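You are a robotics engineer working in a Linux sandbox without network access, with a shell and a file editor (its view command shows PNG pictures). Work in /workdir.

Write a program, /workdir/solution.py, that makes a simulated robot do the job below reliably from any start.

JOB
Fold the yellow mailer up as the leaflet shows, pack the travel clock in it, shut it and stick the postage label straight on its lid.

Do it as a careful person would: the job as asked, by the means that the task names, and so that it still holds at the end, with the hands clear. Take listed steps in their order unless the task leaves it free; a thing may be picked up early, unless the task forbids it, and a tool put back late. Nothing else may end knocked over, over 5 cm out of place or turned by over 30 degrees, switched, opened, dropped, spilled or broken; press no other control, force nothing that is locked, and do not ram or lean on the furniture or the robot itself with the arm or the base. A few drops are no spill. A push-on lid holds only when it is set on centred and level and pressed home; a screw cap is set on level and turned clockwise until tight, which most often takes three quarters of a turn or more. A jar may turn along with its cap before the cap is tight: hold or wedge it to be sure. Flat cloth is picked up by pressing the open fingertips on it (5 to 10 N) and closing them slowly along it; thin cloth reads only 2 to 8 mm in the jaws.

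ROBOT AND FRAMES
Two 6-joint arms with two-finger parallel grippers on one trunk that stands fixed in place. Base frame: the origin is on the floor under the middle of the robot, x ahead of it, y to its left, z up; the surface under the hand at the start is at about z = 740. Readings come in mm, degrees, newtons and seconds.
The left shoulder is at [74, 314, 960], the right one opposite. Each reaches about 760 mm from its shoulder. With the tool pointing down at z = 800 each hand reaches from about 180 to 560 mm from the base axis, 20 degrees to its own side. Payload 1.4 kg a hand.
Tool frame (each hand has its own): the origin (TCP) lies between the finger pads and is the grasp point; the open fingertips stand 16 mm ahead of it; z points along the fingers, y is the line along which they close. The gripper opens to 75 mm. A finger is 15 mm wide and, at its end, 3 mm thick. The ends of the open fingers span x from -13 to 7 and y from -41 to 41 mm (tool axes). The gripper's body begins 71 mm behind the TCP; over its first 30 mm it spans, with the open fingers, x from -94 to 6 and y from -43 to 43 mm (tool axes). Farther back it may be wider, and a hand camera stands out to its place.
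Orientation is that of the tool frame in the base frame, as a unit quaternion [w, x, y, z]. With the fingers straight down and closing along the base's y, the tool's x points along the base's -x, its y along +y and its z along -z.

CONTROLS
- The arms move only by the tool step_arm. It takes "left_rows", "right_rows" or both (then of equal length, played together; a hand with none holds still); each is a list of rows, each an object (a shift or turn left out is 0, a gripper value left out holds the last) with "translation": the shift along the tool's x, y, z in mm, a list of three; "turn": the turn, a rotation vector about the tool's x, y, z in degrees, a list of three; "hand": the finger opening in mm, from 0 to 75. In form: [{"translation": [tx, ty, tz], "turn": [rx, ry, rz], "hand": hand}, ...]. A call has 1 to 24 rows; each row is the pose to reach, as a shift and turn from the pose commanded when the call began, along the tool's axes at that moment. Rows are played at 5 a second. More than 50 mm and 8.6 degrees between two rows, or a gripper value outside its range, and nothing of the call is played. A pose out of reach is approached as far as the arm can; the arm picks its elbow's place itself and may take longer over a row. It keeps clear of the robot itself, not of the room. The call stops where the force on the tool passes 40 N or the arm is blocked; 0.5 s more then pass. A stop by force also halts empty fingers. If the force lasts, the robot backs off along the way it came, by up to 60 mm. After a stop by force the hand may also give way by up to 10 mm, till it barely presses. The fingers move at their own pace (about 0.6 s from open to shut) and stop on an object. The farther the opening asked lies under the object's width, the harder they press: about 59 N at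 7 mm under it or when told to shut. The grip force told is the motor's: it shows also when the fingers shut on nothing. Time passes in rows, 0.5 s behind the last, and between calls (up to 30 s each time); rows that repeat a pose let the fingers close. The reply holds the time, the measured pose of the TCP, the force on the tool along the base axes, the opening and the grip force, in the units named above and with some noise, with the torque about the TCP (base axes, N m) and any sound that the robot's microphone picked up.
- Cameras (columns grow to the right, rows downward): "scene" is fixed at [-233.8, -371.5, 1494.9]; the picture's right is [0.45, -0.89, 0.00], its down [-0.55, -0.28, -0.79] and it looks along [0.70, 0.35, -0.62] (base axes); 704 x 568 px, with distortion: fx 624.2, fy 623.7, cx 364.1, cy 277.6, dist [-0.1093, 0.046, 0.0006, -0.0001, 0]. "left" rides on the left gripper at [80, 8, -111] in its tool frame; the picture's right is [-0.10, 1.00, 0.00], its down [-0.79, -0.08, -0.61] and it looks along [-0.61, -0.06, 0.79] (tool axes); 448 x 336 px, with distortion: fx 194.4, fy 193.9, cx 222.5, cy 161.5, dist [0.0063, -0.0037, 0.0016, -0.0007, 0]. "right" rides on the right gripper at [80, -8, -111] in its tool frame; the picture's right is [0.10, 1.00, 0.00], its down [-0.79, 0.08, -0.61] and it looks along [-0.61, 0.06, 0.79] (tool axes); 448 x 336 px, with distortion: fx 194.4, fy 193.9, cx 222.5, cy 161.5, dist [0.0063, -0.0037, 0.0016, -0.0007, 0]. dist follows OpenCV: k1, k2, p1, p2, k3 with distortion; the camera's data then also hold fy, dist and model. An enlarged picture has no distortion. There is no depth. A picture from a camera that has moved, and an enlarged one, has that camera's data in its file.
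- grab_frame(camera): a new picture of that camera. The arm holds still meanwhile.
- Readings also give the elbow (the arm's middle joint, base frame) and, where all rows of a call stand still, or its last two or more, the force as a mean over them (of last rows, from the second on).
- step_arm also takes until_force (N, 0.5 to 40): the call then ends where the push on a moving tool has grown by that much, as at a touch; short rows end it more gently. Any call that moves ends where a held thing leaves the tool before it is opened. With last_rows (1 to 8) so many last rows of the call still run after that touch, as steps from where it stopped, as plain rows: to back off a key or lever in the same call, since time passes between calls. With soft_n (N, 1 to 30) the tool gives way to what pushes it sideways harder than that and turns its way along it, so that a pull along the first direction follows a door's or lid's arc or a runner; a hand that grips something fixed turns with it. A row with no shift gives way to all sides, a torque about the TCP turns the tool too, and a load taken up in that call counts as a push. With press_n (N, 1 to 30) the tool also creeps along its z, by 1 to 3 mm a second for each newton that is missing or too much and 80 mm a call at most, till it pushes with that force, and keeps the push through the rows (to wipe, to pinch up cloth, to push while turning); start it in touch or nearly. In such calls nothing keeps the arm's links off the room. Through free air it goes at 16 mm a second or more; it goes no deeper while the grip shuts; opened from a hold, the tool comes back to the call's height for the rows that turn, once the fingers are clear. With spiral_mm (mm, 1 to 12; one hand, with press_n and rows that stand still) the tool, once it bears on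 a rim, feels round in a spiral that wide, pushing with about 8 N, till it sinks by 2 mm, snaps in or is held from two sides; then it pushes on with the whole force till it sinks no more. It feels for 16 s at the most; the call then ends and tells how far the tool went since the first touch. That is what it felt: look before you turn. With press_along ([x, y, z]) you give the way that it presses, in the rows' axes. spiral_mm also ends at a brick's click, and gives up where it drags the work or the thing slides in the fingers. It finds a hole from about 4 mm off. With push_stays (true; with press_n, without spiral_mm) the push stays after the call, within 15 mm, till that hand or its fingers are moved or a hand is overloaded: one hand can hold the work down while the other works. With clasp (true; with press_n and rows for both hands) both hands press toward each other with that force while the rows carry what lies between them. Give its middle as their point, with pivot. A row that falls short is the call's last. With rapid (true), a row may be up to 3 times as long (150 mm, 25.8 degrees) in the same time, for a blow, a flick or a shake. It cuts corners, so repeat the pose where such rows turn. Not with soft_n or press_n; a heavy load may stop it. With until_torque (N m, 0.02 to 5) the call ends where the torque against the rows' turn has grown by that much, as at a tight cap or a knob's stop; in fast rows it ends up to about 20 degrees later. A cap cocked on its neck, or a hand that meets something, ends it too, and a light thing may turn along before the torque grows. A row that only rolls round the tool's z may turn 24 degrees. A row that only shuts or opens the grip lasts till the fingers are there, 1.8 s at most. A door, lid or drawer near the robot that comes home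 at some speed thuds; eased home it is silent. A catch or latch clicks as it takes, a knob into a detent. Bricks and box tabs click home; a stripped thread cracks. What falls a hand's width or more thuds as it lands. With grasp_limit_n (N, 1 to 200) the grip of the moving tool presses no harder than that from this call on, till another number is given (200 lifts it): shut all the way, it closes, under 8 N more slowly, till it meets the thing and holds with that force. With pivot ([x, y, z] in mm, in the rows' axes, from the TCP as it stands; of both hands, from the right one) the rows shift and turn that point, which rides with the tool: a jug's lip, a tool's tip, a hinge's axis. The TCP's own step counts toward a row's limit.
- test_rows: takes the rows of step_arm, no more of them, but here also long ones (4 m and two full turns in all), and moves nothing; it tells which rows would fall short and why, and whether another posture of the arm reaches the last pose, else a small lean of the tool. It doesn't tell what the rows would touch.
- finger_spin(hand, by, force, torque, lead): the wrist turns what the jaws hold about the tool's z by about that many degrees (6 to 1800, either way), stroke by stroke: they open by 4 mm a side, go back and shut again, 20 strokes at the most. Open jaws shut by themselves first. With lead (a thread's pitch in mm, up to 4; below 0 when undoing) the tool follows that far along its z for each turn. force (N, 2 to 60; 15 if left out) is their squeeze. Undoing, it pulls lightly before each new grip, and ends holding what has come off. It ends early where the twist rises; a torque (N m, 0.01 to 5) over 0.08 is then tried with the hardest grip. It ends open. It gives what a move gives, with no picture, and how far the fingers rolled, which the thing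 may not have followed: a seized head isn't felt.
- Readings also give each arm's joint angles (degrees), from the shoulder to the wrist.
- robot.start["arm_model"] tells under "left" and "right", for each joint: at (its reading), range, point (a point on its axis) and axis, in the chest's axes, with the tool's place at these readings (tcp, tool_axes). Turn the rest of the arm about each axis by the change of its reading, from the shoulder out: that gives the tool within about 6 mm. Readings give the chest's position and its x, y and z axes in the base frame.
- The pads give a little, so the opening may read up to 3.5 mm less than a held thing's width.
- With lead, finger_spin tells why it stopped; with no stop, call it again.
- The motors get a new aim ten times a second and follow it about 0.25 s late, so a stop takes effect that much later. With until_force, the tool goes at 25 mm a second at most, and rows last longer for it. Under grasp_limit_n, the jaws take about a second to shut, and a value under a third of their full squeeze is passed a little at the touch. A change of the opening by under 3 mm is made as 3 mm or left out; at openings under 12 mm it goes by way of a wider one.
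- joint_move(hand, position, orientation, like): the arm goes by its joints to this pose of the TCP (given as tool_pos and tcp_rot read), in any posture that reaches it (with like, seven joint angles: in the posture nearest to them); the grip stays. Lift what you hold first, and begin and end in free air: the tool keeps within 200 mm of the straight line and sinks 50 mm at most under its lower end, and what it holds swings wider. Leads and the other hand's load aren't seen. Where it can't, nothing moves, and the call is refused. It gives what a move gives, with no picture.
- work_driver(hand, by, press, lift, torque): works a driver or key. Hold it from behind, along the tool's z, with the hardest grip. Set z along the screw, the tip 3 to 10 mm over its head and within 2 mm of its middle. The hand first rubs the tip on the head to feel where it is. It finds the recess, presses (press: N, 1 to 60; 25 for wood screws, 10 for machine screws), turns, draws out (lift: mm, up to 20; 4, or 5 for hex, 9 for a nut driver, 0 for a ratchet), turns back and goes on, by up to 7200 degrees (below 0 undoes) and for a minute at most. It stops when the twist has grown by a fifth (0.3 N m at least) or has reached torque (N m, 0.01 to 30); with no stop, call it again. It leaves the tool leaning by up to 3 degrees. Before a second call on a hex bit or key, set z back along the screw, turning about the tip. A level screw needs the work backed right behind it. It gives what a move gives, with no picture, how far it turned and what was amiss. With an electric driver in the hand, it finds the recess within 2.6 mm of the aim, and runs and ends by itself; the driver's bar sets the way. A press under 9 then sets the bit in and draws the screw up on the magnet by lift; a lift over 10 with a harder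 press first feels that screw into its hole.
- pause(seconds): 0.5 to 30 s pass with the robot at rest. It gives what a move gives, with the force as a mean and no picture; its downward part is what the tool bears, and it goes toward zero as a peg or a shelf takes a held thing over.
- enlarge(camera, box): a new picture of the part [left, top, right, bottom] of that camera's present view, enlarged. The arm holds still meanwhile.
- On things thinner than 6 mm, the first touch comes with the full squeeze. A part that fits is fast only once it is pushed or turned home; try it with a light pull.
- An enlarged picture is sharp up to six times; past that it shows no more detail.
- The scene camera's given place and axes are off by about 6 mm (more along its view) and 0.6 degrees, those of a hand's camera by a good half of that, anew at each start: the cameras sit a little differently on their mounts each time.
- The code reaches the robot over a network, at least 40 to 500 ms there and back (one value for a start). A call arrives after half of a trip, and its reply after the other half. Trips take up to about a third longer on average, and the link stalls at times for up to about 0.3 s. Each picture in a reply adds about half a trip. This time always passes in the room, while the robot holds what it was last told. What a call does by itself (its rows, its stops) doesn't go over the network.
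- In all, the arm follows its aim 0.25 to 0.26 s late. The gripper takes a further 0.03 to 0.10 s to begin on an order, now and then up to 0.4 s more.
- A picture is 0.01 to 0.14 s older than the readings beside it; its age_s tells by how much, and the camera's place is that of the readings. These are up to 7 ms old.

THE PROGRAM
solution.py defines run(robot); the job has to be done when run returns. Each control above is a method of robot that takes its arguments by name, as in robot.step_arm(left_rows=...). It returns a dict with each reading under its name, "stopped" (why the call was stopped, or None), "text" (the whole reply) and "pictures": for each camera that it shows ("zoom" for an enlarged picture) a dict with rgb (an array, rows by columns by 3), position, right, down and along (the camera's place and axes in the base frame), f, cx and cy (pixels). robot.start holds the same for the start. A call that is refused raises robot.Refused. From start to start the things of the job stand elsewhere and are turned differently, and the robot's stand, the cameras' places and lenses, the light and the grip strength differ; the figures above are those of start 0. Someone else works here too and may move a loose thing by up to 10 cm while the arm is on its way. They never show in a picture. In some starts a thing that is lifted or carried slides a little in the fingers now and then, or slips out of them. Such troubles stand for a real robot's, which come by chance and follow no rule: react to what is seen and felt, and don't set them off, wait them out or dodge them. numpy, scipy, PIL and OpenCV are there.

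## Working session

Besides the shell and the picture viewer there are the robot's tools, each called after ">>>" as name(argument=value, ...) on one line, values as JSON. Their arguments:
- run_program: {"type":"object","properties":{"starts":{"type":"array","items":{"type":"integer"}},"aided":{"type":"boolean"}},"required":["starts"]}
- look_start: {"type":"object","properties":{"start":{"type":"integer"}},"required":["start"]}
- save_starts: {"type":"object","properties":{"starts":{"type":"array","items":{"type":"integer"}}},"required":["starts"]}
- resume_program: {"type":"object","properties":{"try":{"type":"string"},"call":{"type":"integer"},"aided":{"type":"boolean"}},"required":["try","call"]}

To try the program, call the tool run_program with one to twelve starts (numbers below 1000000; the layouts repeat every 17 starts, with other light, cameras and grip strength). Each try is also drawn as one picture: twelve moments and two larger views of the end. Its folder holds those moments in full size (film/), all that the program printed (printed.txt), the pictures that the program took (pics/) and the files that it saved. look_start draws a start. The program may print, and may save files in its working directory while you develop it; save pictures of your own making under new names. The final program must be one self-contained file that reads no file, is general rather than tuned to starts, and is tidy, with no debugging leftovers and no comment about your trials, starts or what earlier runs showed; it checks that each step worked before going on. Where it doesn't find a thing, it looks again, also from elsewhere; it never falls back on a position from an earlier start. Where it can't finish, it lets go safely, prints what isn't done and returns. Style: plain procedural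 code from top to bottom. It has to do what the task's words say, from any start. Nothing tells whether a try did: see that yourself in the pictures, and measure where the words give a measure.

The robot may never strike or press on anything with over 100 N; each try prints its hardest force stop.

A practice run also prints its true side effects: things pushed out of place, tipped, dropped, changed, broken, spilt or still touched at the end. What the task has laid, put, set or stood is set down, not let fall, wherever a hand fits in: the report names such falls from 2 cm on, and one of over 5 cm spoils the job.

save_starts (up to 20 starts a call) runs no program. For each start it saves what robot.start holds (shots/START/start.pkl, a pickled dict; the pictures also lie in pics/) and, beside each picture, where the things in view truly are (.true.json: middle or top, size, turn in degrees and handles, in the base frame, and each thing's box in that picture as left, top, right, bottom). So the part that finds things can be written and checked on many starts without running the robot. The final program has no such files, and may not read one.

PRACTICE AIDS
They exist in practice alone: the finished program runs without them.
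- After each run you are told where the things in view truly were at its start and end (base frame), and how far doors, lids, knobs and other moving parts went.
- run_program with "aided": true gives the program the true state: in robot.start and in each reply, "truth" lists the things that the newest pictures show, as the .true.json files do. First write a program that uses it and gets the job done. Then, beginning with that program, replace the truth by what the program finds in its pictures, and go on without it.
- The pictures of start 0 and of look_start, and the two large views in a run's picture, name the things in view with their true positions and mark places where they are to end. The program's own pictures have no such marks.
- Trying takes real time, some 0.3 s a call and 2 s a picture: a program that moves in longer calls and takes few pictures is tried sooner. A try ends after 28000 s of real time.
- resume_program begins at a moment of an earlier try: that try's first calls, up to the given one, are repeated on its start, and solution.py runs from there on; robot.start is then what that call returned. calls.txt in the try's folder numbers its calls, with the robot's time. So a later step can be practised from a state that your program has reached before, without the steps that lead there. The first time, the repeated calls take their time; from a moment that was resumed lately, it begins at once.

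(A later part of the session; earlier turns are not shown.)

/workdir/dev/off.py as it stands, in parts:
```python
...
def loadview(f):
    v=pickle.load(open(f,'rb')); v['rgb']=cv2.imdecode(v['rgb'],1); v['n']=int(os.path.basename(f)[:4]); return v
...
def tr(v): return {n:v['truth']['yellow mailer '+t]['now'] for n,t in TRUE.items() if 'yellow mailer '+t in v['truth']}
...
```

>>> run_program(starts=[1,2,3,4,5,6], aided=true)

```text
start 1: the program ran to its end; ended at 1220 s after 564 calls; force stops 0; side effects: none; picture: runs/082_start1/film.png
truly, at the start (base frame, mm): yellow mailer middle [463.0, -58.0, 741.0], turned -99.0 degrees; travel clock middle [441.0, 301.0, 752.0], turned 20.0 degrees; yellow mailer inside top [467.0, -59.0, 743.0], turned -99.0 degrees; postage label middle [548.0, -281.0, 815.0], turned -116.0 degrees; letter box door of flat 8 middle [342.0, -596.0, 1007.0], turned to 0.0 degrees (shut 0.0, open 88.0); letter flap of flat 8 middle [342.0, -596.0, 1040.0], turned to -0.0 degrees (shut 0.0, open 80.0); letter box door of flat 6 middle [342.0, -596.0, 1132.0], turned to 0.0 degrees (shut 0.0, open 88.0); letter flap of flat 6 middle [342.0, -596.0, 1165.0], turned to -0.0 degrees (shut 0.0, open 80.0); yellow mailer left front ear middle [407.0, 60.0, 741.0], turned to -0.0 degrees (shut 90.0, open 0.0); letter box lock of flat 7 middle [512.0, -610.0, 990.0], turned to 0.0 degrees (shut 0.0, open 90.0); yellow mailer front wall middle [388.0, -46.0, 741.0], turned to 0.0 degrees (shut 90.0, open 0.0); yellow mailer left outer wall middle [481.0, 53.0, 741.0], turned to -0.0 degrees (shut 90.0, open 0.0); yellow mailer left wall top middle [485.0, 80.0, 741.0], turned to -0.0 degrees (shut 90.0, open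 0.0); letter box lock of flat 5 middle [512.0, -610.0, 1115.0], turned to 0.0 degrees (shut 0.0, open 90.0); yellow mailer left inner wall middle [490.0, 106.0, 741.0], turned to 0.0 degrees (shut 90.0, open 0.0); yellow mailer right front ear middle [372.0, -152.0, 741.0], turned to -0.0 degrees (shut 90.0, open 0.0)
truly, at the end (base frame, mm): yellow mailer middle [364.0, 58.0, 741.0], turned -90.0 degrees; postage label middle [368.0, 36.0, 789.0], turned -90.0 degrees; yellow mailer left wall top middle [364.0, 144.0, 790.0], turned to 77.9 degrees (shut 90.0, open 0.0); yellow mailer right wall top middle [364.0, -27.0, 790.0], turned to 80.3 degrees (shut 90.0, open 0.0); yellow mailer left outer wall middle [364.0, 147.0, 766.0], turned to 89.5 degrees (shut 90.0, open 0.0); yellow mailer left inner wall middle [364.0, 140.0, 768.0], turned to 101.0 degrees (shut 90.0, open 0.0); yellow mailer left lid wing middle [364.0, 136.0, 770.0], turned to 88.7 degrees (shut 90.0, open 0.0); yellow mailer right outer wall middle [364.0, -30.0, 766.0], turned to 89.5 degrees (shut 90.0, open 0.0); yellow mailer right inner wall middle [364.0, -23.0, 767.0], turned to 98.8 degrees (shut 90.0, open 0.0); yellow mailer right lid wing middle [364.0, -19.0, 770.0], turned to 88.7 degrees (shut 90.0, open 0.0); yellow mailer right back ear middle [392.0, -27.0, 764.0], turned to 89.4 degrees (shut 90.0, open 0.0); yellow mailer lid middle [364.0, 58.0, 787.0], turned to 91.4 degrees (shut 90.0, open 0.0); yellow mailer front wall middle [312.0, 58.0, 765.0], turned to 89.3 degrees (shut 90.0, open 0.0); yellow mailer tuck flap middle [315.0, 58.0, 764.0], turned to 88.1 degrees (shut 90.0, open 0.0); label feeder middle [585.0, -299.0, 777.0], turned -116.0 degrees; yellow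 mailer back wall middle [414.0, 58.0, 766.0], turned to 91.3 degrees (shut 90.0, open 0.0)
truly, parts that move: letter box door of flat 8 turns from 0 (shut) to 88 (open) degrees: 0 at the start, 0 to 0 on the way, 0 at the end; letter flap of flat 8 turns from 0 (shut) to 80 (open) degrees: -0 at the start, -0 to -0 on the way, -0 at the end; letter box door of flat 6 turns from 0 (shut) to 88 (open) degrees: 0 at the start, 0 to 0 on the way, 0 at the end; letter flap of flat 6 turns from 0 (shut) to 80 (open) degrees: -0 at the start, -0 to -0 on the way, -0 at the end; yellow mailer left front ear turns from 90 (shut) to 0 (open) degrees: -0 at the start, -1.6 to 141.3 on the way, 89.4 at the end; letter box lock of flat 7 turns from 0 (shut) to 90 (open) degrees: 0 at the start, 0 to 0 on the way, 0 at the end; yellow mailer front wall turns from 90 (shut) to 0 (open) degrees: 0 at the start, 0 to 135.1 on the way, 89.3 at the end; yellow mailer left outer wall turns from 90 (shut) to 0 (open) degrees: -0 at the start, -0 to 92.8 on the way, 89.5 at the end
The mailer is folded, packed, shut and labelled.

start 2: the program ran to its end; ended at 958 s after 469 calls; force stops 1, the hardest at 63 N; side effects: none; picture: runs/082_start2/film.png
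truly, at the start (base frame, mm): yellow mailer middle [453.0, -25.0, 741.0], turned -84.0 degrees; travel clock middle [529.0, 404.0, 752.0], turned -66.0 degrees; yellow mailer inside top [457.0, -25.0, 743.0], turned -84.0 degrees; postage label middle [553.0, -321.0, 815.0], turned -61.0 degrees; yellow mailer right front ear middle [392.0, -140.0, 741.0], turned to -0.0 degrees (shut 90.0, open 0.0); yellow mailer front wall middle [379.0, -34.0, 741.0], turned to 0.0 degrees (shut 90.0, open 0.0); yellow mailer right outer wall middle [466.0, -137.0, 741.0], turned to -0.0 degrees (shut 90.0, open 0.0); yellow mailer right wall top middle [469.0, -164.0, 741.0], turned to 0.0 degrees (shut 90.0, open 0.0); yellow mailer right inner wall middle [472.0, -191.0, 741.0], turned to 0.0 degrees (shut 90.0, open 0.0); yellow mailer left front ear middle [368.0, 73.0, 741.0], turned to -0.0 degrees (shut 90.0, open 0.0); yellow mailer right back ear middle [539.0, -123.0, 741.0], turned to 0.0 degrees (shut 90.0, open 0.0); yellow mailer back wall middle [529.0, -17.0, 741.0], turned to -0.0 degrees (shut 90.0, open 0.0); yellow mailer left outer wall middle [441.0, 87.0, 741.0], turned to -0.0 degrees (shut 90.0, open 0.0); yellow mailer left wall top middle [438.0, 114.0, 741.0], turned to -0.0 degrees (shut 90.0, open 0.0); yellow mailer left inner wall middle [435.0, 140.0, 741.0], turned to 0.0 degrees (shut 90.0, open 0.0); yellow mailer left back ear middle [515.0, 89.0, 741.0], turned to 0.0 degrees (shut 90.0, open 0.0)
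truly, at the end (base frame, mm): yellow mailer middle [376.0, 47.0, 741.0], turned -91.0 degrees; yellow mailer inside top [380.0, 47.0, 743.0], turned -91.0 degrees; postage label middle [377.0, 28.0, 789.0], turned -91.0 degrees; yellow mailer left wall top middle [377.0, 133.0, 790.0], turned to 79.8 degrees (shut 90.0, open 0.0); yellow mailer right wall top middle [375.0, -38.0, 789.0], turned to 92.3 degrees (shut 90.0, open 0.0); yellow mailer left outer wall middle [377.0, 136.0, 766.0], turned to 89.5 degrees (shut 90.0, open 0.0); yellow mailer right outer wall middle [375.0, -41.0, 766.0], turned to 89.4 degrees (shut 90.0, open 0.0); yellow mailer left inner wall middle [377.0, 129.0, 767.0], turned to 99.2 degrees (shut 90.0, open 0.0); yellow mailer left lid wing middle [377.0, 125.0, 770.0], turned to 88.7 degrees (shut 90.0, open 0.0); yellow mailer right lid wing middle [375.0, -30.0, 770.0], turned to 88.6 degrees (shut 90.0, open 0.0); yellow mailer right inner wall middle [375.0, -34.0, 766.0], turned to 86.8 degrees (shut 90.0, open 0.0); yellow mailer right back ear middle [404.0, -38.0, 764.0], turned to 89.4 degrees (shut 90.0, open 0.0); letter box lock of flat 8 middle [292.0, -560.0, 990.0], turned to 0.0 degrees (shut 0.0, open 90.0); letter box door of flat 8 middle [392.0, -546.0, 1007.0], turned to 0.0 degrees (shut 0.0, open 88.0); yellow mailer lid middle [377.0, 47.0, 787.0], turned to 91.5 degrees (shut 90.0, open 0.0); letter flap of flat 8 middle [392.0, -546.0, 1040.0], turned to -0.0 degrees (shut 0.0, open 80.0)
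truly, parts that move: yellow mailer right front ear turns from 90 (shut) to 0 (open) degrees: -0 at the start, -1.7 to 142.3 on the way, 89.4 at the end; yellow mailer front wall turns from 90 (shut) to 0 (open) degrees: 0 at the start, -0.1 to 135.1 on the way, 89.4 at the end; yellow mailer right outer wall turns from 90 (shut) to 0 (open) degrees: -0 at the start, -0 to 90.6 on the way, 89.4 at the end; yellow mailer right wall top turns from 90 (shut) to 0 (open) degrees: 0 at the start, 0 to 93.9 on the way, 92.3 at the end; yellow mailer right inner wall turns from 90 (shut) to 0 (open) degrees: 0 at the start, 0 to 104.5 on the way, 86.8 at the end; yellow mailer left front ear turns from 90 (shut) to 0 (open) degrees: -0 at the start, -1.7 to 141.9 on the way, 89.4 at the end; yellow mailer right back ear turns from 90 (shut) to 0 (open) degrees: 0 at the start, -6.8 to 138.5 on the way, 89.4 at the end; yellow mailer back wall turns from 90 (shut) to 0 (open) degrees: -0 at the start, -0 to 91.6 on the way, 91.1 at the end
The mailer is folded, packed, shut and labelled.

start 3: the program ran to its end; ended at 967 s after 460 calls; force stops 0; side effects: none; picture: runs/082_start3/film.png
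truly, at the start (base frame, mm): yellow mailer middle [422.0, 139.0, 741.0], turned -104.0 degrees; travel clock middle [386.0, 424.0, 752.0], turned 29.0 degrees; yellow mailer inside top [426.0, 138.0, 743.0], turned -104.0 degrees; postage label middle [471.0, -230.0, 815.0], turned -64.0 degrees; letter box door of flat 8 middle [292.0, -496.0, 1007.0], turned to 0.0 degrees (shut 0.0, open 88.0); letter flap of flat 8 middle [292.0, -496.0, 1040.0], turned to -0.0 degrees (shut 0.0, open 80.0); letter box door of flat 6 middle [292.0, -496.0, 1132.0], turned to 0.0 degrees (shut 0.0, open 88.0); letter box lock of flat 7 middle [462.0, -510.0, 990.0], turned to 0.0 degrees (shut 0.0, open 90.0); letter flap of flat 6 middle [292.0, -496.0, 1165.0], turned to -0.0 degrees (shut 0.0, open 80.0); letter box door of flat 7 middle [562.0, -496.0, 1007.0], turned to 0.0 degrees (shut 0.0, open 88.0); letter flap of flat 7 middle [562.0, -496.0, 1040.0], turned to -0.0 degrees (shut 0.0, open 80.0); letter box door of flat 5 middle [562.0, -496.0, 1132.0], turned to 0.0 degrees (shut 0.0, open 88.0); letter flap of flat 5 middle [562.0, -496.0, 1165.0], turned to -0.0 degrees (shut 0.0, open 80.0); label feeder middle [508.0, -212.0, 777.0], turned -64.0 degrees; yellow mailer left front ear middle [376.0, 261.0, 741.0], turned to -0.0 degrees (shut 90.0, open 0.0); yellow mailer left inner wall middle [463.0, 301.0, 741.0], turned to 0.0 degrees (shut 90.0, open 0.0)
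truly, at the end (base frame, mm): yellow mailer middle [387.0, 66.0, 741.0], turned -88.0 degrees; yellow mailer inside top [391.0, 66.0, 743.0], turned -88.0 degrees; postage label middle [388.0, 46.0, 789.0], turned -88.0 degrees; yellow mailer left wall top middle [384.0, 151.0, 790.0], turned to 80.7 degrees (shut 90.0, open 0.0); letter box door of flat 8 middle [292.0, -496.0, 1007.0], turned to 0.0 degrees (shut 0.0, open 88.0); letter flap of flat 8 middle [292.0, -496.0, 1040.0], turned to -0.0 degrees (shut 0.0, open 80.0); yellow mailer left outer wall middle [384.0, 154.0, 766.0], turned to 89.5 degrees (shut 90.0, open 0.0); yellow mailer left inner wall middle [384.0, 147.0, 767.0], turned to 98.3 degrees (shut 90.0, open 0.0); yellow mailer left lid wing middle [384.0, 143.0, 770.0], turned to 88.7 degrees (shut 90.0, open 0.0); yellow mailer right wall top middle [390.0, -19.0, 789.0], turned to 91.6 degrees (shut 90.0, open 0.0); label feeder middle [508.0, -212.0, 777.0], turned -64.0 degrees; letter box door of flat 6 middle [292.0, -496.0, 1132.0], turned to 0.0 degrees (shut 0.0, open 88.0); yellow mailer right outer wall middle [390.0, -23.0, 766.0], turned to 89.4 degrees (shut 90.0, open 0.0); yellow mailer right lid wing middle [390.0, -12.0, 770.0], turned to 88.6 degrees (shut 90.0, open 0.0); yellow mailer right inner wall middle [390.0, -16.0, 766.0], turned to 87.5 degrees (shut 90.0, open 0.0); yellow mailer right back ear middle [419.0, -18.0, 764.0], turned to 89.4 degrees (shut 90.0, open 0.0)
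truly, parts that move: letter box door of flat 8 turns from 0 (shut) to 88 (open) degrees: 0 at the start, 0 to 0 on the way, 0 at the end; letter flap of flat 8 turns from 0 (shut) to 80 (open) degrees: -0 at the start, -0 to -0 on the way, -0 at the end; letter box door of flat 6 turns from 0 (shut) to 88 (open) degrees: 0 at the start, 0 to 0 on the way, 0 at the end; letter box lock of flat 7 turns from 0 (shut) to 90 (open) degrees: 0 at the start, 0 to 0 on the way, 0 at the end; letter flap of flat 6 turns from 0 (shut) to 80 (open) degrees: -0 at the start, -0 to -0 on the way, -0 at the end; letter box door of flat 7 turns from 0 (shut) to 88 (open) degrees: 0 at the start, 0 to 0 on the way, 0 at the end; letter flap of flat 7 turns from 0 (shut) to 80 (open) degrees: -0 at the start, -0 to -0 on the way, -0 at the end; letter box door of flat 5 turns from 0 (shut) to 88 (open) degrees: 0 at the start, 0 to 0 on the way, 0 at the end
The mailer is folded, packed, shut and labelled.

start 4: the program ran to its end; ended at 1063 s after 432 calls; force stops 0; side effects: none; picture: runs/082_start4/film.png
truly, at the start (base frame, mm): yellow mailer middle [437.0, 10.0, 741.0], turned -120.0 degrees; travel clock middle [442.0, 261.0, 752.0], turned 127.0 degrees; yellow mailer inside top [440.0, 8.0, 743.0], turned -120.0 degrees; postage label middle [559.0, -329.0, 815.0], turned -101.0 degrees; letter box door of flat 8 middle [342.0, -646.0, 1007.0], turned to 0.0 degrees (shut 0.0, open 88.0); letter flap of flat 8 middle [342.0, -646.0, 1040.0], turned to -0.0 degrees (shut 0.0, open 80.0); yellow mailer left front ear middle [426.0, 140.0, 741.0], turned to -0.0 degrees (shut 90.0, open 0.0); yellow mailer front wall middle [372.0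, 48.0, 741.0], turned to 0.0 degrees (shut 90.0, open 0.0); yellow mailer left outer wall middle [493.0, 108.0, 741.0], turned to -0.0 degrees (shut 90.0, open 0.0); yellow mailer left wall top middle [506.0, 132.0, 741.0], turned to -0.0 degrees (shut 90.0, open 0.0); letter box door of flat 6 middle [342.0, -646.0, 1132.0], turned to 0.0 degrees (shut 0.0, open 88.0); yellow mailer left inner wall middle [519.0, 155.0, 741.0], turned to 0.0 degrees (shut 90.0, open 0.0); letter flap of flat 6 middle [342.0, -646.0, 1165.0], turned to -0.0 degrees (shut 0.0, open 80.0); yellow mailer right front ear middle [319.0, -46.0, 741.0], turned to -0.0 degrees (shut 90.0, open 0.0); yellow mailer left back ear middle [554.0, 66.0, 741.0], turned to 0.0 degrees (shut 90.0, open 0.0); letter box lock of flat 7 middle [512.0, -660.0, 990.0], turned to 0.0 degrees (shut 0.0, open 90.0)
truly, at the end (base frame, mm): yellow mailer middle [395.0, 45.0, 741.0], turned -91.0 degrees; travel clock middle [446.0, 263.0, 752.0], turned 132.0 degrees; yellow mailer inside top [399.0, 45.0, 743.0], turned -91.0 degrees; postage label middle [559.0, -329.0, 815.0], turned -101.0 degrees; yellow mailer right lid wing middle [449.0, -50.0, 841.0], turned to -1.4 degrees (shut 90.0, open 0.0); yellow mailer right inner wall middle [393.0, -121.0, 749.0], turned to -0.8 degrees (shut 90.0, open 0.0); yellow mailer left lid wing middle [452.0, 138.0, 841.0], turned to -3.3 degrees (shut 90.0, open 0.0); yellow mailer left wall top middle [396.0, 130.0, 790.0], turned to 78.6 degrees (shut 90.0, open 0.0); yellow mailer right front ear middle [364.0, -47.0, 764.0], turned to 70.5 degrees (shut 90.0, open 0.0); yellow mailer right wall top middle [393.0, -95.0, 742.0], turned to 14.8 degrees (shut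 90.0, open 0.0); yellow mailer left outer wall middle [396.0, 133.0, 766.0], turned to 89.5 degrees (shut 90.0, open 0.0); yellow mailer right outer wall middle [394.0, -68.0, 742.0], turned to 0.0 degrees (shut 90.0, open 0.0); yellow mailer left inner wall middle [396.0, 126.0, 768.0], turned to 100.4 degrees (shut 90.0, open 0.0); yellow mailer right back ear middle [424.0, -44.0, 765.0], turned to 80.5 degrees (shut 90.0, open 0.0); yellow mailer tuck flap middle [452.0, 44.0, 910.0], turned to 0.2 degrees (shut 90.0, open 0.0); yellow mailer lid middle [450.0, 44.0, 839.0], turned to -0.8 degrees (shut 90.0, open 0.0)
truly, parts that move: letter box door of flat 8 turns from 0 (shut) to 88 (open) degrees: 0 at the start, 0 to 0 on the way, 0 at the end; letter flap of flat 8 turns from 0 (shut) to 80 (open) degrees: -0 at the start, -0 to -0 on the way, -0 at the end; yellow mailer left front ear turns from 90 (shut) to 0 (open) degrees: -0 at the start, -4.8 to 135.2 on the way, 89.4 at the end; yellow mailer front wall turns from 90 (shut) to 0 (open) degrees: 0 at the start, 0 to 136.8 on the way, 90.7 at the end; yellow mailer left outer wall turns from 90 (shut) to 0 (open) degrees: -0 at the start, -0 to 92.2 on the way, 89.5 at the end; yellow mailer left wall top turns from 90 (shut) to 0 (open) degrees: -0 at the start, -0.1 to 80.4 on the way, 78.6 at the end; letter box door of flat 6 turns from 0 (shut) to 88 (open) degrees: 0 at the start, 0 to 0 on the way, 0 at the end; yellow mailer left inner wall turns from 90 (shut) to 0 (open) degrees: 0 at the start, 0 to 123.2 on the way, 100.4 at the end
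Stopped: these parts would not stay folded: right outer. Not done: closing the side walls, packing the clock, shutting the lid, sticking on the label.

start 5: the program ran to its end; ended at 1079 s after 517 calls; force stops 1, the hardest at 40 N; side effects: none; picture: runs/082_start5/film.png
truly, at the start (base frame, mm): yellow mailer middle [317.0, 93.0, 741.0], turned -110.0 degrees; travel clock middle [331.0, 342.0, 752.0], turned 95.0 degrees; yellow mailer inside top [321.0, 91.0, 743.0], turned -110.0 degrees; postage label middle [385.0, -232.0, 815.0], turned -67.0 degrees; yellow mailer right wall top middle [270.0, -39.0, 741.0], turned to 0.0 degrees (shut 90.0, open 0.0); yellow mailer right inner wall middle [262.0, -64.0, 741.0], turned to 0.0 degrees (shut 90.0, open 0.0); yellow mailer right outer wall middle [280.0, -13.0, 741.0], turned to -0.0 degrees (shut 90.0, open 0.0); yellow mailer right front ear middle [212.0, 17.0, 741.0], turned to -0.0 degrees (shut 90.0, open 0.0); yellow mailer right back ear middle [351.0, -33.0, 741.0], turned to 0.0 degrees (shut 90.0, open 0.0); yellow mailer left front ear middle [283.0, 218.0, 741.0], turned to -0.0 degrees (shut 90.0, open 0.0); yellow mailer left inner wall middle [373.0, 249.0, 741.0], turned to 0.0 degrees (shut 90.0, open 0.0); yellow mailer left wall top middle [364.0, 224.0, 741.0], turned to -0.0 degrees (shut 90.0, open 0.0); yellow mailer left outer wall middle [355.0, 199.0, 741.0], turned to -0.0 degrees (shut 90.0, open 0.0); yellow mailer front wall middle [246.0, 118.0, 741.0], turned to 0.0 degrees (shut 90.0, open 0.0); yellow mailer back wall middle [389.0, 67.0, 741.0], turned to -0.0 degrees (shut 90.0, open 0.0); yellow mailer right lid wing middle [428.0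, -46.0, 741.0], turned to 0.0 degrees (shut 90.0, open 0.0)
truly, at the end (base frame, mm): yellow mailer middle [381.0, 87.0, 741.0], turned -88.0 degrees; yellow mailer inside top [385.0, 87.0, 743.0], turned -88.0 degrees; postage label middle [378.0, 66.0, 789.0], turned -88.0 degrees; label feeder middle [423.0, -216.0, 777.0], turned -67.0 degrees; yellow mailer left wall top middle [377.0, 172.0, 790.0], turned to 79.9 degrees (shut 90.0, open 0.0); yellow mailer left outer wall middle [377.0, 176.0, 766.0], turned to 89.5 degrees (shut 90.0, open 0.0); yellow mailer left inner wall middle [377.0, 168.0, 767.0], turned to 99.1 degrees (shut 90.0, open 0.0); yellow mailer left lid wing middle [378.0, 164.0, 770.0], turned to 88.7 degrees (shut 90.0, open 0.0); yellow mailer right wall top middle [384.0, 2.0, 789.0], turned to 92.3 degrees (shut 90.0, open 0.0); yellow mailer lid middle [381.0, 87.0, 787.0], turned to 91.4 degrees (shut 90.0, open 0.0); yellow mailer front wall middle [329.0, 85.0, 765.0], turned to 89.3 degrees (shut 90.0, open 0.0); yellow mailer tuck flap middle [332.0, 85.0, 764.0], turned to 88.0 degrees (shut 90.0, open 0.0); yellow mailer right outer wall middle [384.0, -1.0, 766.0], turned to 89.4 degrees (shut 90.0, open 0.0); yellow mailer right inner wall middle [384.0, 6.0, 766.0], turned to 86.8 degrees (shut 90.0, open 0.0); yellow mailer right lid wing middle [384.0, 10.0, 770.0], turned to 88.6 degrees (shut 90.0, open 0.0); yellow mailer right back ear middle [413.0, 3.0, 764.0], turned to 89.4 degrees (shut 90.0, open 0.0)
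truly, parts that move: yellow mailer right wall top turns from 90 (shut) to 0 (open) degrees: 0 at the start, 0 to 98.8 on the way, 92.3 at the end; yellow mailer right inner wall turns from 90 (shut) to 0 (open) degrees: 0 at the start, 0 to 103.9 on the way, 86.8 at the end; yellow mailer right outer wall turns from 90 (shut) to 0 (open) degrees: -0 at the start, -0 to 90.7 on the way, 89.4 at the end; yellow mailer right front ear turns from 90 (shut) to 0 (open) degrees: -0 at the start, -1.9 to 138.7 on the way, 89.4 at the end; yellow mailer right back ear turns from 90 (shut) to 0 (open) degrees: 0 at the start, -6.8 to 137.4 on the way, 89.4 at the end; yellow mailer left front ear turns from 90 (shut) to 0 (open) degrees: -0 at the start, -1.9 to 146.9 on the way, 89.4 at the end; yellow mailer left inner wall turns from 90 (shut) to 0 (open) degrees: 0 at the start, 0 to 122.9 on the way, 99.1 at the end; yellow mailer left wall top turns from 90 (shut) to 0 (open) degrees: -0 at the start, -0.1 to 81.9 on the way, 79.9 at the end
The mailer is folded, packed, shut and labelled.

start 6: the program ran to its end; ended at 1145 s after 541 calls; force stops 1, the hardest at 54 N; side effects: none; picture: runs/082_start6/film.png
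truly, at the start (base frame, mm): yellow mailer middle [282.0, 45.0, 741.0], turned -92.0 degrees; travel clock middle [341.0, 452.0, 752.0], turned 136.0 degrees; yellow mailer inside top [286.0, 45.0, 743.0], turned -92.0 degrees; postage label middle [366.0, -165.0, 815.0], turned -124.0 degrees; yellow mailer right back ear middle [352.0, -64.0, 741.0], turned to 0.0 degrees (shut 90.0, open 0.0); yellow mailer right outer wall middle [278.0, -67.0, 741.0], turned to -0.0 degrees (shut 90.0, open 0.0); yellow mailer right wall top middle [277.0, -94.0, 741.0], turned to 0.0 degrees (shut 90.0, open 0.0); yellow mailer right inner wall middle [276.0, -121.0, 741.0], turned to 0.0 degrees (shut 90.0, open 0.0); label feeder middle [400.0, -188.0, 777.0], turned -124.0 degrees; yellow mailer right lid wing middle [429.0, -54.0, 741.0], turned to 0.0 degrees (shut 90.0, open 0.0); yellow mailer right front ear middle [204.0, -59.0, 741.0], turned to -0.0 degrees (shut 90.0, open 0.0); yellow mailer back wall middle [358.0, 42.0, 741.0], turned to -0.0 degrees (shut 90.0, open 0.0); yellow mailer left inner wall middle [289.0, 212.0, 741.0], turned to 0.0 degrees (shut 90.0, open 0.0); yellow mailer left wall top middle [288.0, 185.0, 741.0], turned to -0.0 degrees (shut 90.0, open 0.0); yellow mailer lid middle [432.0, 40.0, 741.0], turned to -0.0 degrees (shut 90.0, open 0.0); yellow mailer left outer wall middle [287.0, 158.0, 741.0], turned to -0.0 degrees (shut 90.0, open 0.0)
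truly, at the end (base frame, mm): yellow mailer middle [342.0, 90.0, 741.0], turned -91.0 degrees; yellow mailer inside top [346.0, 90.0, 743.0], turned -91.0 degrees; postage label middle [338.0, 72.0, 789.0], turned -92.0 degrees; label feeder middle [400.0, -188.0, 777.0], turned -124.0 degrees; yellow mailer left wall top middle [344.0, 175.0, 790.0], turned to 79.5 degrees (shut 90.0, open 0.0); yellow mailer left outer wall middle [344.0, 178.0, 766.0], turned to 89.5 degrees (shut 90.0, open 0.0); yellow mailer left inner wall middle [344.0, 171.0, 768.0], turned to 99.5 degrees (shut 90.0, open 0.0); yellow mailer left lid wing middle [344.0, 167.0, 770.0], turned to 88.7 degrees (shut 90.0, open 0.0); yellow mailer right wall top middle [340.0, 4.0, 789.0], turned to 92.5 degrees (shut 90.0, open 0.0); letter box door of flat 8 middle [192.0, -496.0, 1007.0], turned to 0.0 degrees (shut 0.0, open 88.0); letter box lock of flat 7 middle [362.0, -510.0, 990.0], turned to 0.0 degrees (shut 0.0, open 90.0); letter flap of flat 8 middle [192.0, -496.0, 1040.0], turned to -0.0 degrees (shut 0.0, open 80.0); yellow mailer right outer wall middle [340.0, 1.0, 766.0], turned to 89.4 degrees (shut 90.0, open 0.0); yellow mailer lid middle [342.0, 90.0, 787.0], turned to 91.5 degrees (shut 90.0, open 0.0); yellow mailer right inner wall middle [340.0, 8.0, 766.0], turned to 86.6 degrees (shut 90.0, open 0.0); yellow mailer right lid wing middle [340.0, 12.0, 770.0], turned to 88.6 degrees (shut 90.0, open 0.0)
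truly, parts that move: yellow mailer right back ear turns from 90 (shut) to 0 (open) degrees: 0 at the start, -6.2 to 134.6 on the way, 89.4 at the end; yellow mailer right outer wall turns from 90 (shut) to 0 (open) degrees: -0 at the start, -0 to 90.5 on the way, 89.4 at the end; yellow mailer right wall top turns from 90 (shut) to 0 (open) degrees: 0 at the start, 0 to 99 on the way, 92.5 at the end; yellow mailer right inner wall turns from 90 (shut) to 0 (open) degrees: 0 at the start, 0 to 107.5 on the way, 86.6 at the end; yellow mailer right lid wing turns from 90 (shut) to 0 (open) degrees: 0 at the start, -4.9 to 142.7 on the way, 88.6 at the end; yellow mailer right front ear turns from 90 (shut) to 0 (open) degrees: -0 at the start, -1.1 to 140.7 on the way, 89.4 at the end; yellow mailer back wall turns from 90 (shut) to 0 (open) degrees: -0 at the start, -0.2 to 91.6 on the way, 91.2 at the end; yellow mailer left inner wall turns from 90 (shut) to 0 (open) degrees: 0 at the start, 0 to 119.1 on the way, 99.5 at the end
The mailer is folded, packed, shut and labelled.
```

```bash
cd /workdir && cat > dig <<'E'
#!/usr/bin/env python3
"""./dig run [emax]: stages, stops, poor fits and large errors of each start of a run"""
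import sys,glob,re
emax=int((sys.argv[2:] or [15])[0])
AB=dict(calibrate='cal',slide_blank='drag',slide_box='SLIDE',move_clock='MVCLK',raise_wing='wing',break_creases='brk',set_back_wall='back',set_front_wall='front',fold_ears='ear',raise_side_wall='raise',seat_tab='seat',fold_wing='fw',bend_tuck='tuck',lower_lid='lid',press_lid='press',pack_clock='pack',take_label='take',lay_label='lay',roll_side_wall='roll')
for d in sorted(glob.glob('/workdir/runs/%03d_*'%int(sys.argv[1]))):
    st=[];ev=[];pend=[]
    for l in open(d+'/notes.txt'):
        l=re.sub(r' +',' ',re.sub(r'stops so far: \d+, the hardest at \d+ N','',l)).strip(); l=re.sub(r'^(#\d+) t\d+',r'\1',l)
        if l.startswith('=='):
            w=l.split()
            if w[1] in AB: st.append(AB[w[1]]+(w[2][0].upper()+w[3] if w[2] in('left','right') else w[2]))
            ev+=['  %s %s'%(AB.get(w[1],w[1]),p) for p in pend]; pend=[]
        elif l.startswith('place'): st.append('[%s]'%' '.join('%.0f'%float(x) for x in l.split()[1:]))
        elif l.startswith('fit'):
            if float(l.split()[1])<.8: pend.append(l[:90])
        elif 'stopped in' in l and 'held thing' not in l or 'out of reach' in l or 'thud' in l:
            pend.append(re.sub(r', approached as far as the arm can: row \d+|\(the readings.*|the force on the tool passed its limit','',l)[:250])
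        elif any(max(abs(int(x)) for x in m.split())>=emax for m in re.findall(r'e\(([-\d ]+)\)',l)) and not re.search(r'e\(-?[56]\d .*o(39|40)\.',l): pend.append(l[:150])
    print(d.split('/')[-1],' '.join(st)); print('\n'.join((ev+['  end '+p for p in pend])[:int((sys.argv[3:] or [9])[0])]))
E
chmod +x dig; ./dig 82
```

```text
082_start1 cal31 [272 -30 66 365 50] drag55 cal112 wing122 brk144 back156 front170 SLIDE178 earL202 SLIDE210 earL228 earR246 raiseL260 rollL270 seatL299 raiseR317 rollR328 seatR337 seatR343 seatR349 pack373 fwL387 fwR401 tuck420 SLIDE428 lid454 SLIDE464 SLIDE488 lid513 press521 take539 lay553
  brk #132 L(-86 59 169) e(0 -68 70) f(-2 -3 1) o2.1 M 352 54 783 y-89 t54 | F=53
  ear #193 L(-69 -35 19) e(-3 -24 -11) f(2 2 0) o32.2 M 395 52 741 y-90 t0 | F=92 lfe=7
  tuck #416 R(35 20 111) e(5 -1 -16) f(2 -3 -4) o30.8 | T=134
  fork_tuck #436 R(23 30 126) e(9 -11 -16) f(0 1 -2) o37.8 | T=118
  lid #444 R(19 -12 84) e(5 15 10) f(-1 1 -5) o27.6 | L=42 lw=86
  lid #445 R(19 -12 76) e(5 16 14) f(-1 1 -5) o27.6 M 384 55 741 y-90 t0 | L=49
  lid #446 R(18 -15 72) e(4 15 13) f(-2 -2 -5) o31.8 | T=136
  lid #447 R(16 -15 76) e(2 20 19) f(-3 0 -7) o38.8 M 383 56 741 y-91 t0 | L=44 T=124
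  lid #448 R(14 -13 74) e(0 28 20) f(-3 -2 -7) o45.5 M 383 57 741 y-91 t0 | L=38 T=116
082_start2 cal29 [317 -40 200 369 50] drag52 cal109 wing119 brk141 back153 front167 SLIDE175 earL199 earR217 raiseL231 rollL241 seatL270 raiseR288 rollR299 seatR308 pack340 fwL354 fwR368 tuck388 lid414 press422 take444 lay458
  brk #129 L(-87 59 170) e(-1 -67 71) f(-1 -2 0) o2.1 M 377 46 783 y-91 t53 | F=51 B=2
  inspect #309 L(-164 -20 136) e(1 0 1) f(1 0 -2) o29.6 R(82 2 11) e(-9 5 -2) f(0 0 0) o33.8 M 386 52 741 y-89 t0 | B=89 L=0 stopped in row 1 (right hand):  at 63 N 
082_start3 cal31 [224 73 152 365 73] drag48 cal105 wing115 brk137 back149 front163 SLIDE171 earL195 earR213 raiseL227 rollL237 seatL266 raiseR284 rollR295 seatR304 pack318 pack339 fwL352 fwR366 tuck385 lid411 press419 take435 lay449
  brk #125 L(-87 60 171) e(-1 -67 72) f(0 -1 -1) o2.2 M 352 68 783 y-91 t54 | F=54
082_start4 cal29 [300 -136 47 365 47] drag64 cal121 wing131 brk153 back165 front179 front193 front207 front221 SLIDE229 earL256 SLIDE264 earR282 raiseL296 rollL306 seatL335 SLIDE346 raiseR361 raiseR376 raiseR391 raiseR406 raiseR421
  brk #141 L(-88 59 172) e(-2 -68 72) f(1 0 -2) o2.2 M 369 43 783 y-90 t53 | F=53 ro=2
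  inspect fit 0.67 s0.005 d(2 -31 0.3) F=103/66 lw=40/45
  inspect fit 0.68 s0.005 d(2 -31 0.3) F=103/66 B=74/80
  raise #371 R(155 3 21) e(-19 3 12) f(-1 0 0) o40.1 | ro=6 rt=20 ri=5
  raise #386 R(154 2 20) e(-20 2 12) f(0 -1 0) o40.0 M 397 45 742 y-91 t0 | ro=5 rt=22 ri=4
  raise #401 R(154 3 21) e(-20 3 12) f(-1 0 0) o40.0 | ro=5 rt=22 ri=4
  raise #416 R(155 3 21) e(-19 3 12) f(-2 0 -1) o40.1 | ro=5 rt=23 ri=4
082_start5 cal30 [0 107 83 365 107] MVCLK44 drag57 cal114 wing124 brk146 back158 front172 SLIDE180 earL204 SLIDE212 earR230 raiseL244 rollL254 seatL283 raiseR301 rollR312 seatR321 SLIDE338 pack359 SLIDE367 fwL381 fwR395 tuck415 SLIDE423 tuck442 lid468 press476 take492 lay506
  brk #134 L(-86 58 169) e(0 -69 70) f(-1 -2 -1) o2.0 M 350 105 783 y-91 t52 | F=52 B=3 ro=3
  inspect fit 0.70 s0.004 d(1 -32 -0.1) F=101/68 B=74/80 lw=42/44
  inspect fit 0.70 s0.004 d(1 -32 -0.2) F=101/68 B=74/80
  seat #319 R(72 4 20) e(-15 7 9) f(3 2 -19) o13.8 | L=-2 ro=91 rt=73 ri=97 rfe=94 rbe=94
  seat #321 R(75 5 19) e(-15 8 7) f(3 1 -19) o16.2 M 404 117 741 y-89 t0 | rt=94 ri=87 heard: click
  inspect #322 L(-165 -19 134) e(0 1 -1) f(1 1 -3) o29.6 R(78 6 11) e(-13 9 -2) f(0 0 0) o34.2 M 409 120 741 y-91 t0 | L=0 stopped in row 1 (right hand):  at 40 N 
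082_start6 cal31 [0 153 195 365 153] drag50 cal107 wing117 brk139 back151 front165 SLIDE173 earL197 earR215 raiseL229 rollL239 seatL268 raiseR286 rollR297 seatR306 SLIDE323 pack332 pack353 SLIDE361 fwL375 SLIDE383 fwR397 tuck417 SLIDE425 tuck445 tuck464 lid490 press498 take516 lay530
  brk #127 L(-85 59 170) e(1 -68 71) f(-1 -1 0) o2.3 M 338 156 784 y-89 t54 | F=54 L=-3
  inspect #307 L(-164 -18 135) e(1 2 0) f(1 0 -2) o29.6 R(83 2 11) e(-8 5 -2) f(0 0 0) o34.2 M 373 165 741 y-88 t0 | L=-1 stopped in row 1 (right hand):  at 54 N 
```

```bash
cd /workdir && cat > /tmp/a.py <<'E'
import sys; sys.path.insert(0,'/workdir/dev')
from off import *
import re
for d in sorted(glob.glob('/workdir/runs/079_*')+glob.glob('/workdir/runs/082_*')):
    t=open(d+'/notes.txt').read(); ev=re.findall(r'== (\w+) (?:(left|right) )?(\d+)',t); o=d[-11:]
    for (n,s,c),(n2,_,c2) in zip(ev,ev[1:]):
        if n2=='inspect' and (n in('fold_ears','set_front_wall') or (n,s) in (('lock_side_wall','left'),('raise_side_wall','right'))):
            a={**tr(loadview(d+'/views/%04d_left.pkl'%(int(c2)-1))),**tr(loadview(d+'/views/%04d_right.pkl'%int(c2)))}
            g=lambda k:'%.0f'%a.get(k,-1)
            if n=='set_front_wall': o+=' F'+g('front')
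            elif n=='fold_ears': o+=' |%s %s,%s F%s'%(s[0],g(s+' front ear'),g(s+' back ear'),g('front'))
            elif n=='lock_side_wall': o+=' || %s,%s'%(g('right front ear'),g('right back ear'))
            else: o+=' ro'+g('right outer')
    print(o)
E
python3 /tmp/a.py; ./seg 82 4 169 196 150 | grep -v '^#[0-9]* L';  ./seg 82 4 269 275 150
```

```text
/079_start0 F-1 |l 81,83 F-1 |r 74,82 F-1 || 82,82 ro43
/079_start1 F-1 |l 86,82 F-1 |r 67,80 F-1 || 42,80 ro0 ro0 ro0 ro0 ro0
079_start10 F-1 |l 2,21 F-1 |l 85,82 F-1 |r 84,82 F-1 || 83,81 ro43
079_start12 F-1 |l 32,77 F-1 |l 81,62 F-1 |r 81,80 F-1 ro42
/079_start7 F-1 |l 86,81 F-1 |r 84,81 F-1 || 83,81 ro43
/079_start9 F-1 |l 65,81 F-1 |r 2,-1 F80 |r 66,81 F-1 || 82,81 ro42
/082_start1 F-1 |l 7,-1 F80 |l 84,82 F-1 |r 84,80 F-1 || 84,80 ro43
/082_start2 F-1 |l 85,81 F-1 |r 68,82 F-1 || 85,82 ro43
/082_start3 F-1 |l 78,82 F-1 |r 85,82 F-1 || 84,81 ro43
/082_start4 F-1 F-1 F-1 F-1 |l 78,80 F-1 |r 68,81 F-1 || 68,81 ro-0 ro-0 ro-0 ro0 ro0
/082_start5 F-1 |l 88,78 F-1 |r 66,82 F-1 || 82,82 ro43
/082_start6 F-1 |l 88,82 F-1 |r 68,80 F-1 || 84,80 ro43
#172 R(45 -91 15) e(0 0 0) f(0 0 -1) o32.3 | 
#173 R(42 -65 24) e(-3 10 7) f(0 2 2) o32.5 | F=40 
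#174 R(46 -11 23) e(1 -4 3) f(-1 4 -6) o32.8 | F=135 
#175 | 
#176 R(45 -82 35) e(0 2 1) f(0 -1 1) o32.3 | F=67 
#177 R(46 -85 93) e(1 0 -1) f(0 0 0) o32.3 | 
#178 R(165 -22 134) e(0 -2 -1) f(0 0 1) o32.3 | 
== set_front_wall 179 
 fit 0.84 s0.000 d(-0 -3 0.1) F=102/66 B=77/80 L=5/3 lw=34/45
 fit 0.95 s0.000 d(-0 0 0.1) F=66/66 lw=35/45
== inspect 182 
#186 R(46 -69 38) e(1 -2 0) f(-1 0 -1) o32.2 | 
#187 R(44 -36 45) e(-1 14 6) f(0 1 1) o32.3 | F=92 
#188 R(44 -7 26) e(-1 0 6) f(-1 3 -7) o32.5 | F=137 lfe=-4 rfe=-4 
#189 | 
#190 R(44 -82 35) e(-1 3 1) f(1 -1 2) o32.2 | F=67 lfe=-1 rfe=-1 
#191 R(47 -85 93) e(2 0 -1) f(0 0 0) o32.2 | 
#192 R(166 -21 133) e(1 -1 -2) f(0 0 1) o32.2 | 
== set_front_wall 193 
 fit 0.90 s0.000 d(-1 -1 0.1) lw=35/45
== inspect 196 
#269 L(-45 -11 11) e(0 1 0) f(0 0 -1) o24.5 | 
#270 L(-50 -17 -1) e(-5 -5 -4) f(0 0 -19) o24.5 | 
#271 R(149 -24 105) e(-1 1 0) f(0 0 0) o75.0 | 
#272 R(127 -49 20) e(0 -1 0) f(0 1 -1) o52.0 | 
#273 R(64 -14 25) e(-1 -7 -2) f(-1 0 0) o32.0 | F=76 rfe=141 
#274 | 
#275 R(120 -15 88) e(2 0 0) f(-1 1 -1) o32.0 | F=71 rfe=68 
```

```bash
cd /workdir && ./seg 82 1 181 201 130 | grep -v '^#[0-9]* R'; for s in 10 12 9; do echo; grep -B13 -m2 '== fold_ears' runs/079_start$s/notes.txt | grep -E 'fe=|be=|F=' | sed 's/ t[0-9]* / /; s/  */ /g' | cut -c1-130 | head -7; done
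```

```text
#182 L(-159 -24 109) e(1 1 -1) f(0 0 1) o74.9 | 
#185 L(-91 56 96) e(0 0 -1) f(0 0 0) o35.7 | 
#186 L(-90 56 95) e(0 1 -1) f(0 0 1) o2.1 M 394 54 742 y-89 t0 | lw=43 
#187 L(-93 70 94) e(1 -7 0) f(-1 1 0) o2.1 M 394 54 741 y-89 t0 | lw=-21 !lshort=-5
#188 L(-94 68 94) e(2 0 0) f(-1 0 0) o2.1 M 394 53 741 y-89 t0 | B=77 lw=5 
#189 L(-94 68 93) e(1 0 -1) f(-1 0 1) o30.1 | 
#190 L(-142 62 105) e(2 -1 -5) f(-1 0 2) o30.1 | 
#191 L(-150 -24 103) e(0 1 -2) f(0 -1 2) o30.1 | 
#192 L(-128 -46 20) e(-1 3 2) f(1 2 -2) o52.1 | 
#193 L(-69 -35 19) e(-3 -24 -11) f(2 2 0) o32.2 M 395 52 741 y-90 t0 | F=92 lfe=7 
#194 | 
#195 L(-118 -17 89) e(1 0 -1) f(-1 -2 2) o32.2 R(51 -15 -3) e(6 -3 -6) f(0 0 -19) o23.8 M 401 51 741 y-94 t0 | F=80 
#196 L(-149 -25 105) e(1 0 0) f(0 0 0) o32.2 | 
#197 L(-125 69 7) e(-2 1 -1) f(0 -1 1) o0.0 | 
#198 L(-56 26 30) e(6 4 5) f(0 0 1) o0.0 | 
#199 | 
#200 L(-116 29 81) e(-2 1 0) f(0 -1 0) o0.0 | 
#201 L(-148 -31 128) e(0 -1 1) f(0 0 -1) o0.0 | 

#205 L(-68 -32 23) e(-2 -20 -8) f(3 2 0) o32.2 M 388 189 741 y-91 t0 | F=95 lfe=2 
#207 L(-117 -17 89) e(1 2 -2) f(-2 -3 4) o31.9 R(51 -17 -4) e(6 -5 -7) f(1 0 -19) o24.0 M 391 188 741 y-94 t0 | F=80 
#210 L(-59 27 28) e(3 7 5) f(0 0 1) o0.0 | B=76 lbe=21 
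#231 L(-64 -13 24) e(1 -6 -2) f(1 -1 0) o31.9 | F=76 lfe=142 
#233 L(-118 -15 85) e(0 -1 -2) f(-1 -2 2) o31.9 | lfe=85 
#236 L(-61 26 27) e(0 4 2) f(0 0 1) o0.0 | B=70 lbe=138 
#238 L(-112 30 83) e(2 2 1) f(0 0 1) o0.0 | lbe=82 

#188 L(-101 -24 17) e(-35 -13 -13) f(12 4 -10) o33.1 M 391 43 741 y-91 t0 | F=93 lfe=55 
#190 L(-118 -16 89) e(0 1 -1) f(-1 -2 2) o32.2 | F=81 lfe=32 
#193 L(-61 23 25) e(0 2 1) f(1 0 0) o0.0 | B=72 lbe=130 
#195 L(-115 27 81) e(-1 0 0) f(0 1 -1) o0.0 | lbe=77 
 fit 0.99 s0.000 d(1 1 -0.4) F=82/81 B=73/72 lfe=31/32 lbe=78/77 lw=-2/5
#206 L(-65 -11 24) e(1 -4 -1) f(1 0 0) o31.7 | F=76 lfe=140 
#208 L(-119 -12 86) e(-1 2 -1) f(-1 -1 2) o31.7 | lfe=81 lbe=62 

#191 L(-62 -3 16) e(4 -2 1) f(0 -1 0) o32.0 | F=77 lfe=135 
#193 L(-121 -9 77) e(-2 0 -1) f(0 0 0) o32.0 | F=65 lfe=65 
#196 L(-59 25 27) e(3 4 3) f(1 0 0) o0.0 | B=72 lbe=136 
#198 L(-113 28 82) e(1 0 1) f(1 1 -1) o0.0 | lbe=81 
#209 R(72 -38 22) e(6 -24 -11) f(-2 2 -1) o32.0 | F=92 rfe=2 
#211 L(-48 -19 -1) e(-3 -7 -4) f(0 0 -18) o24.2 R(117 -21 94) e(-2 0 2) f(-1 1 -2) o31.7 M 381 49 741 y-86 t0 | F=80 
```

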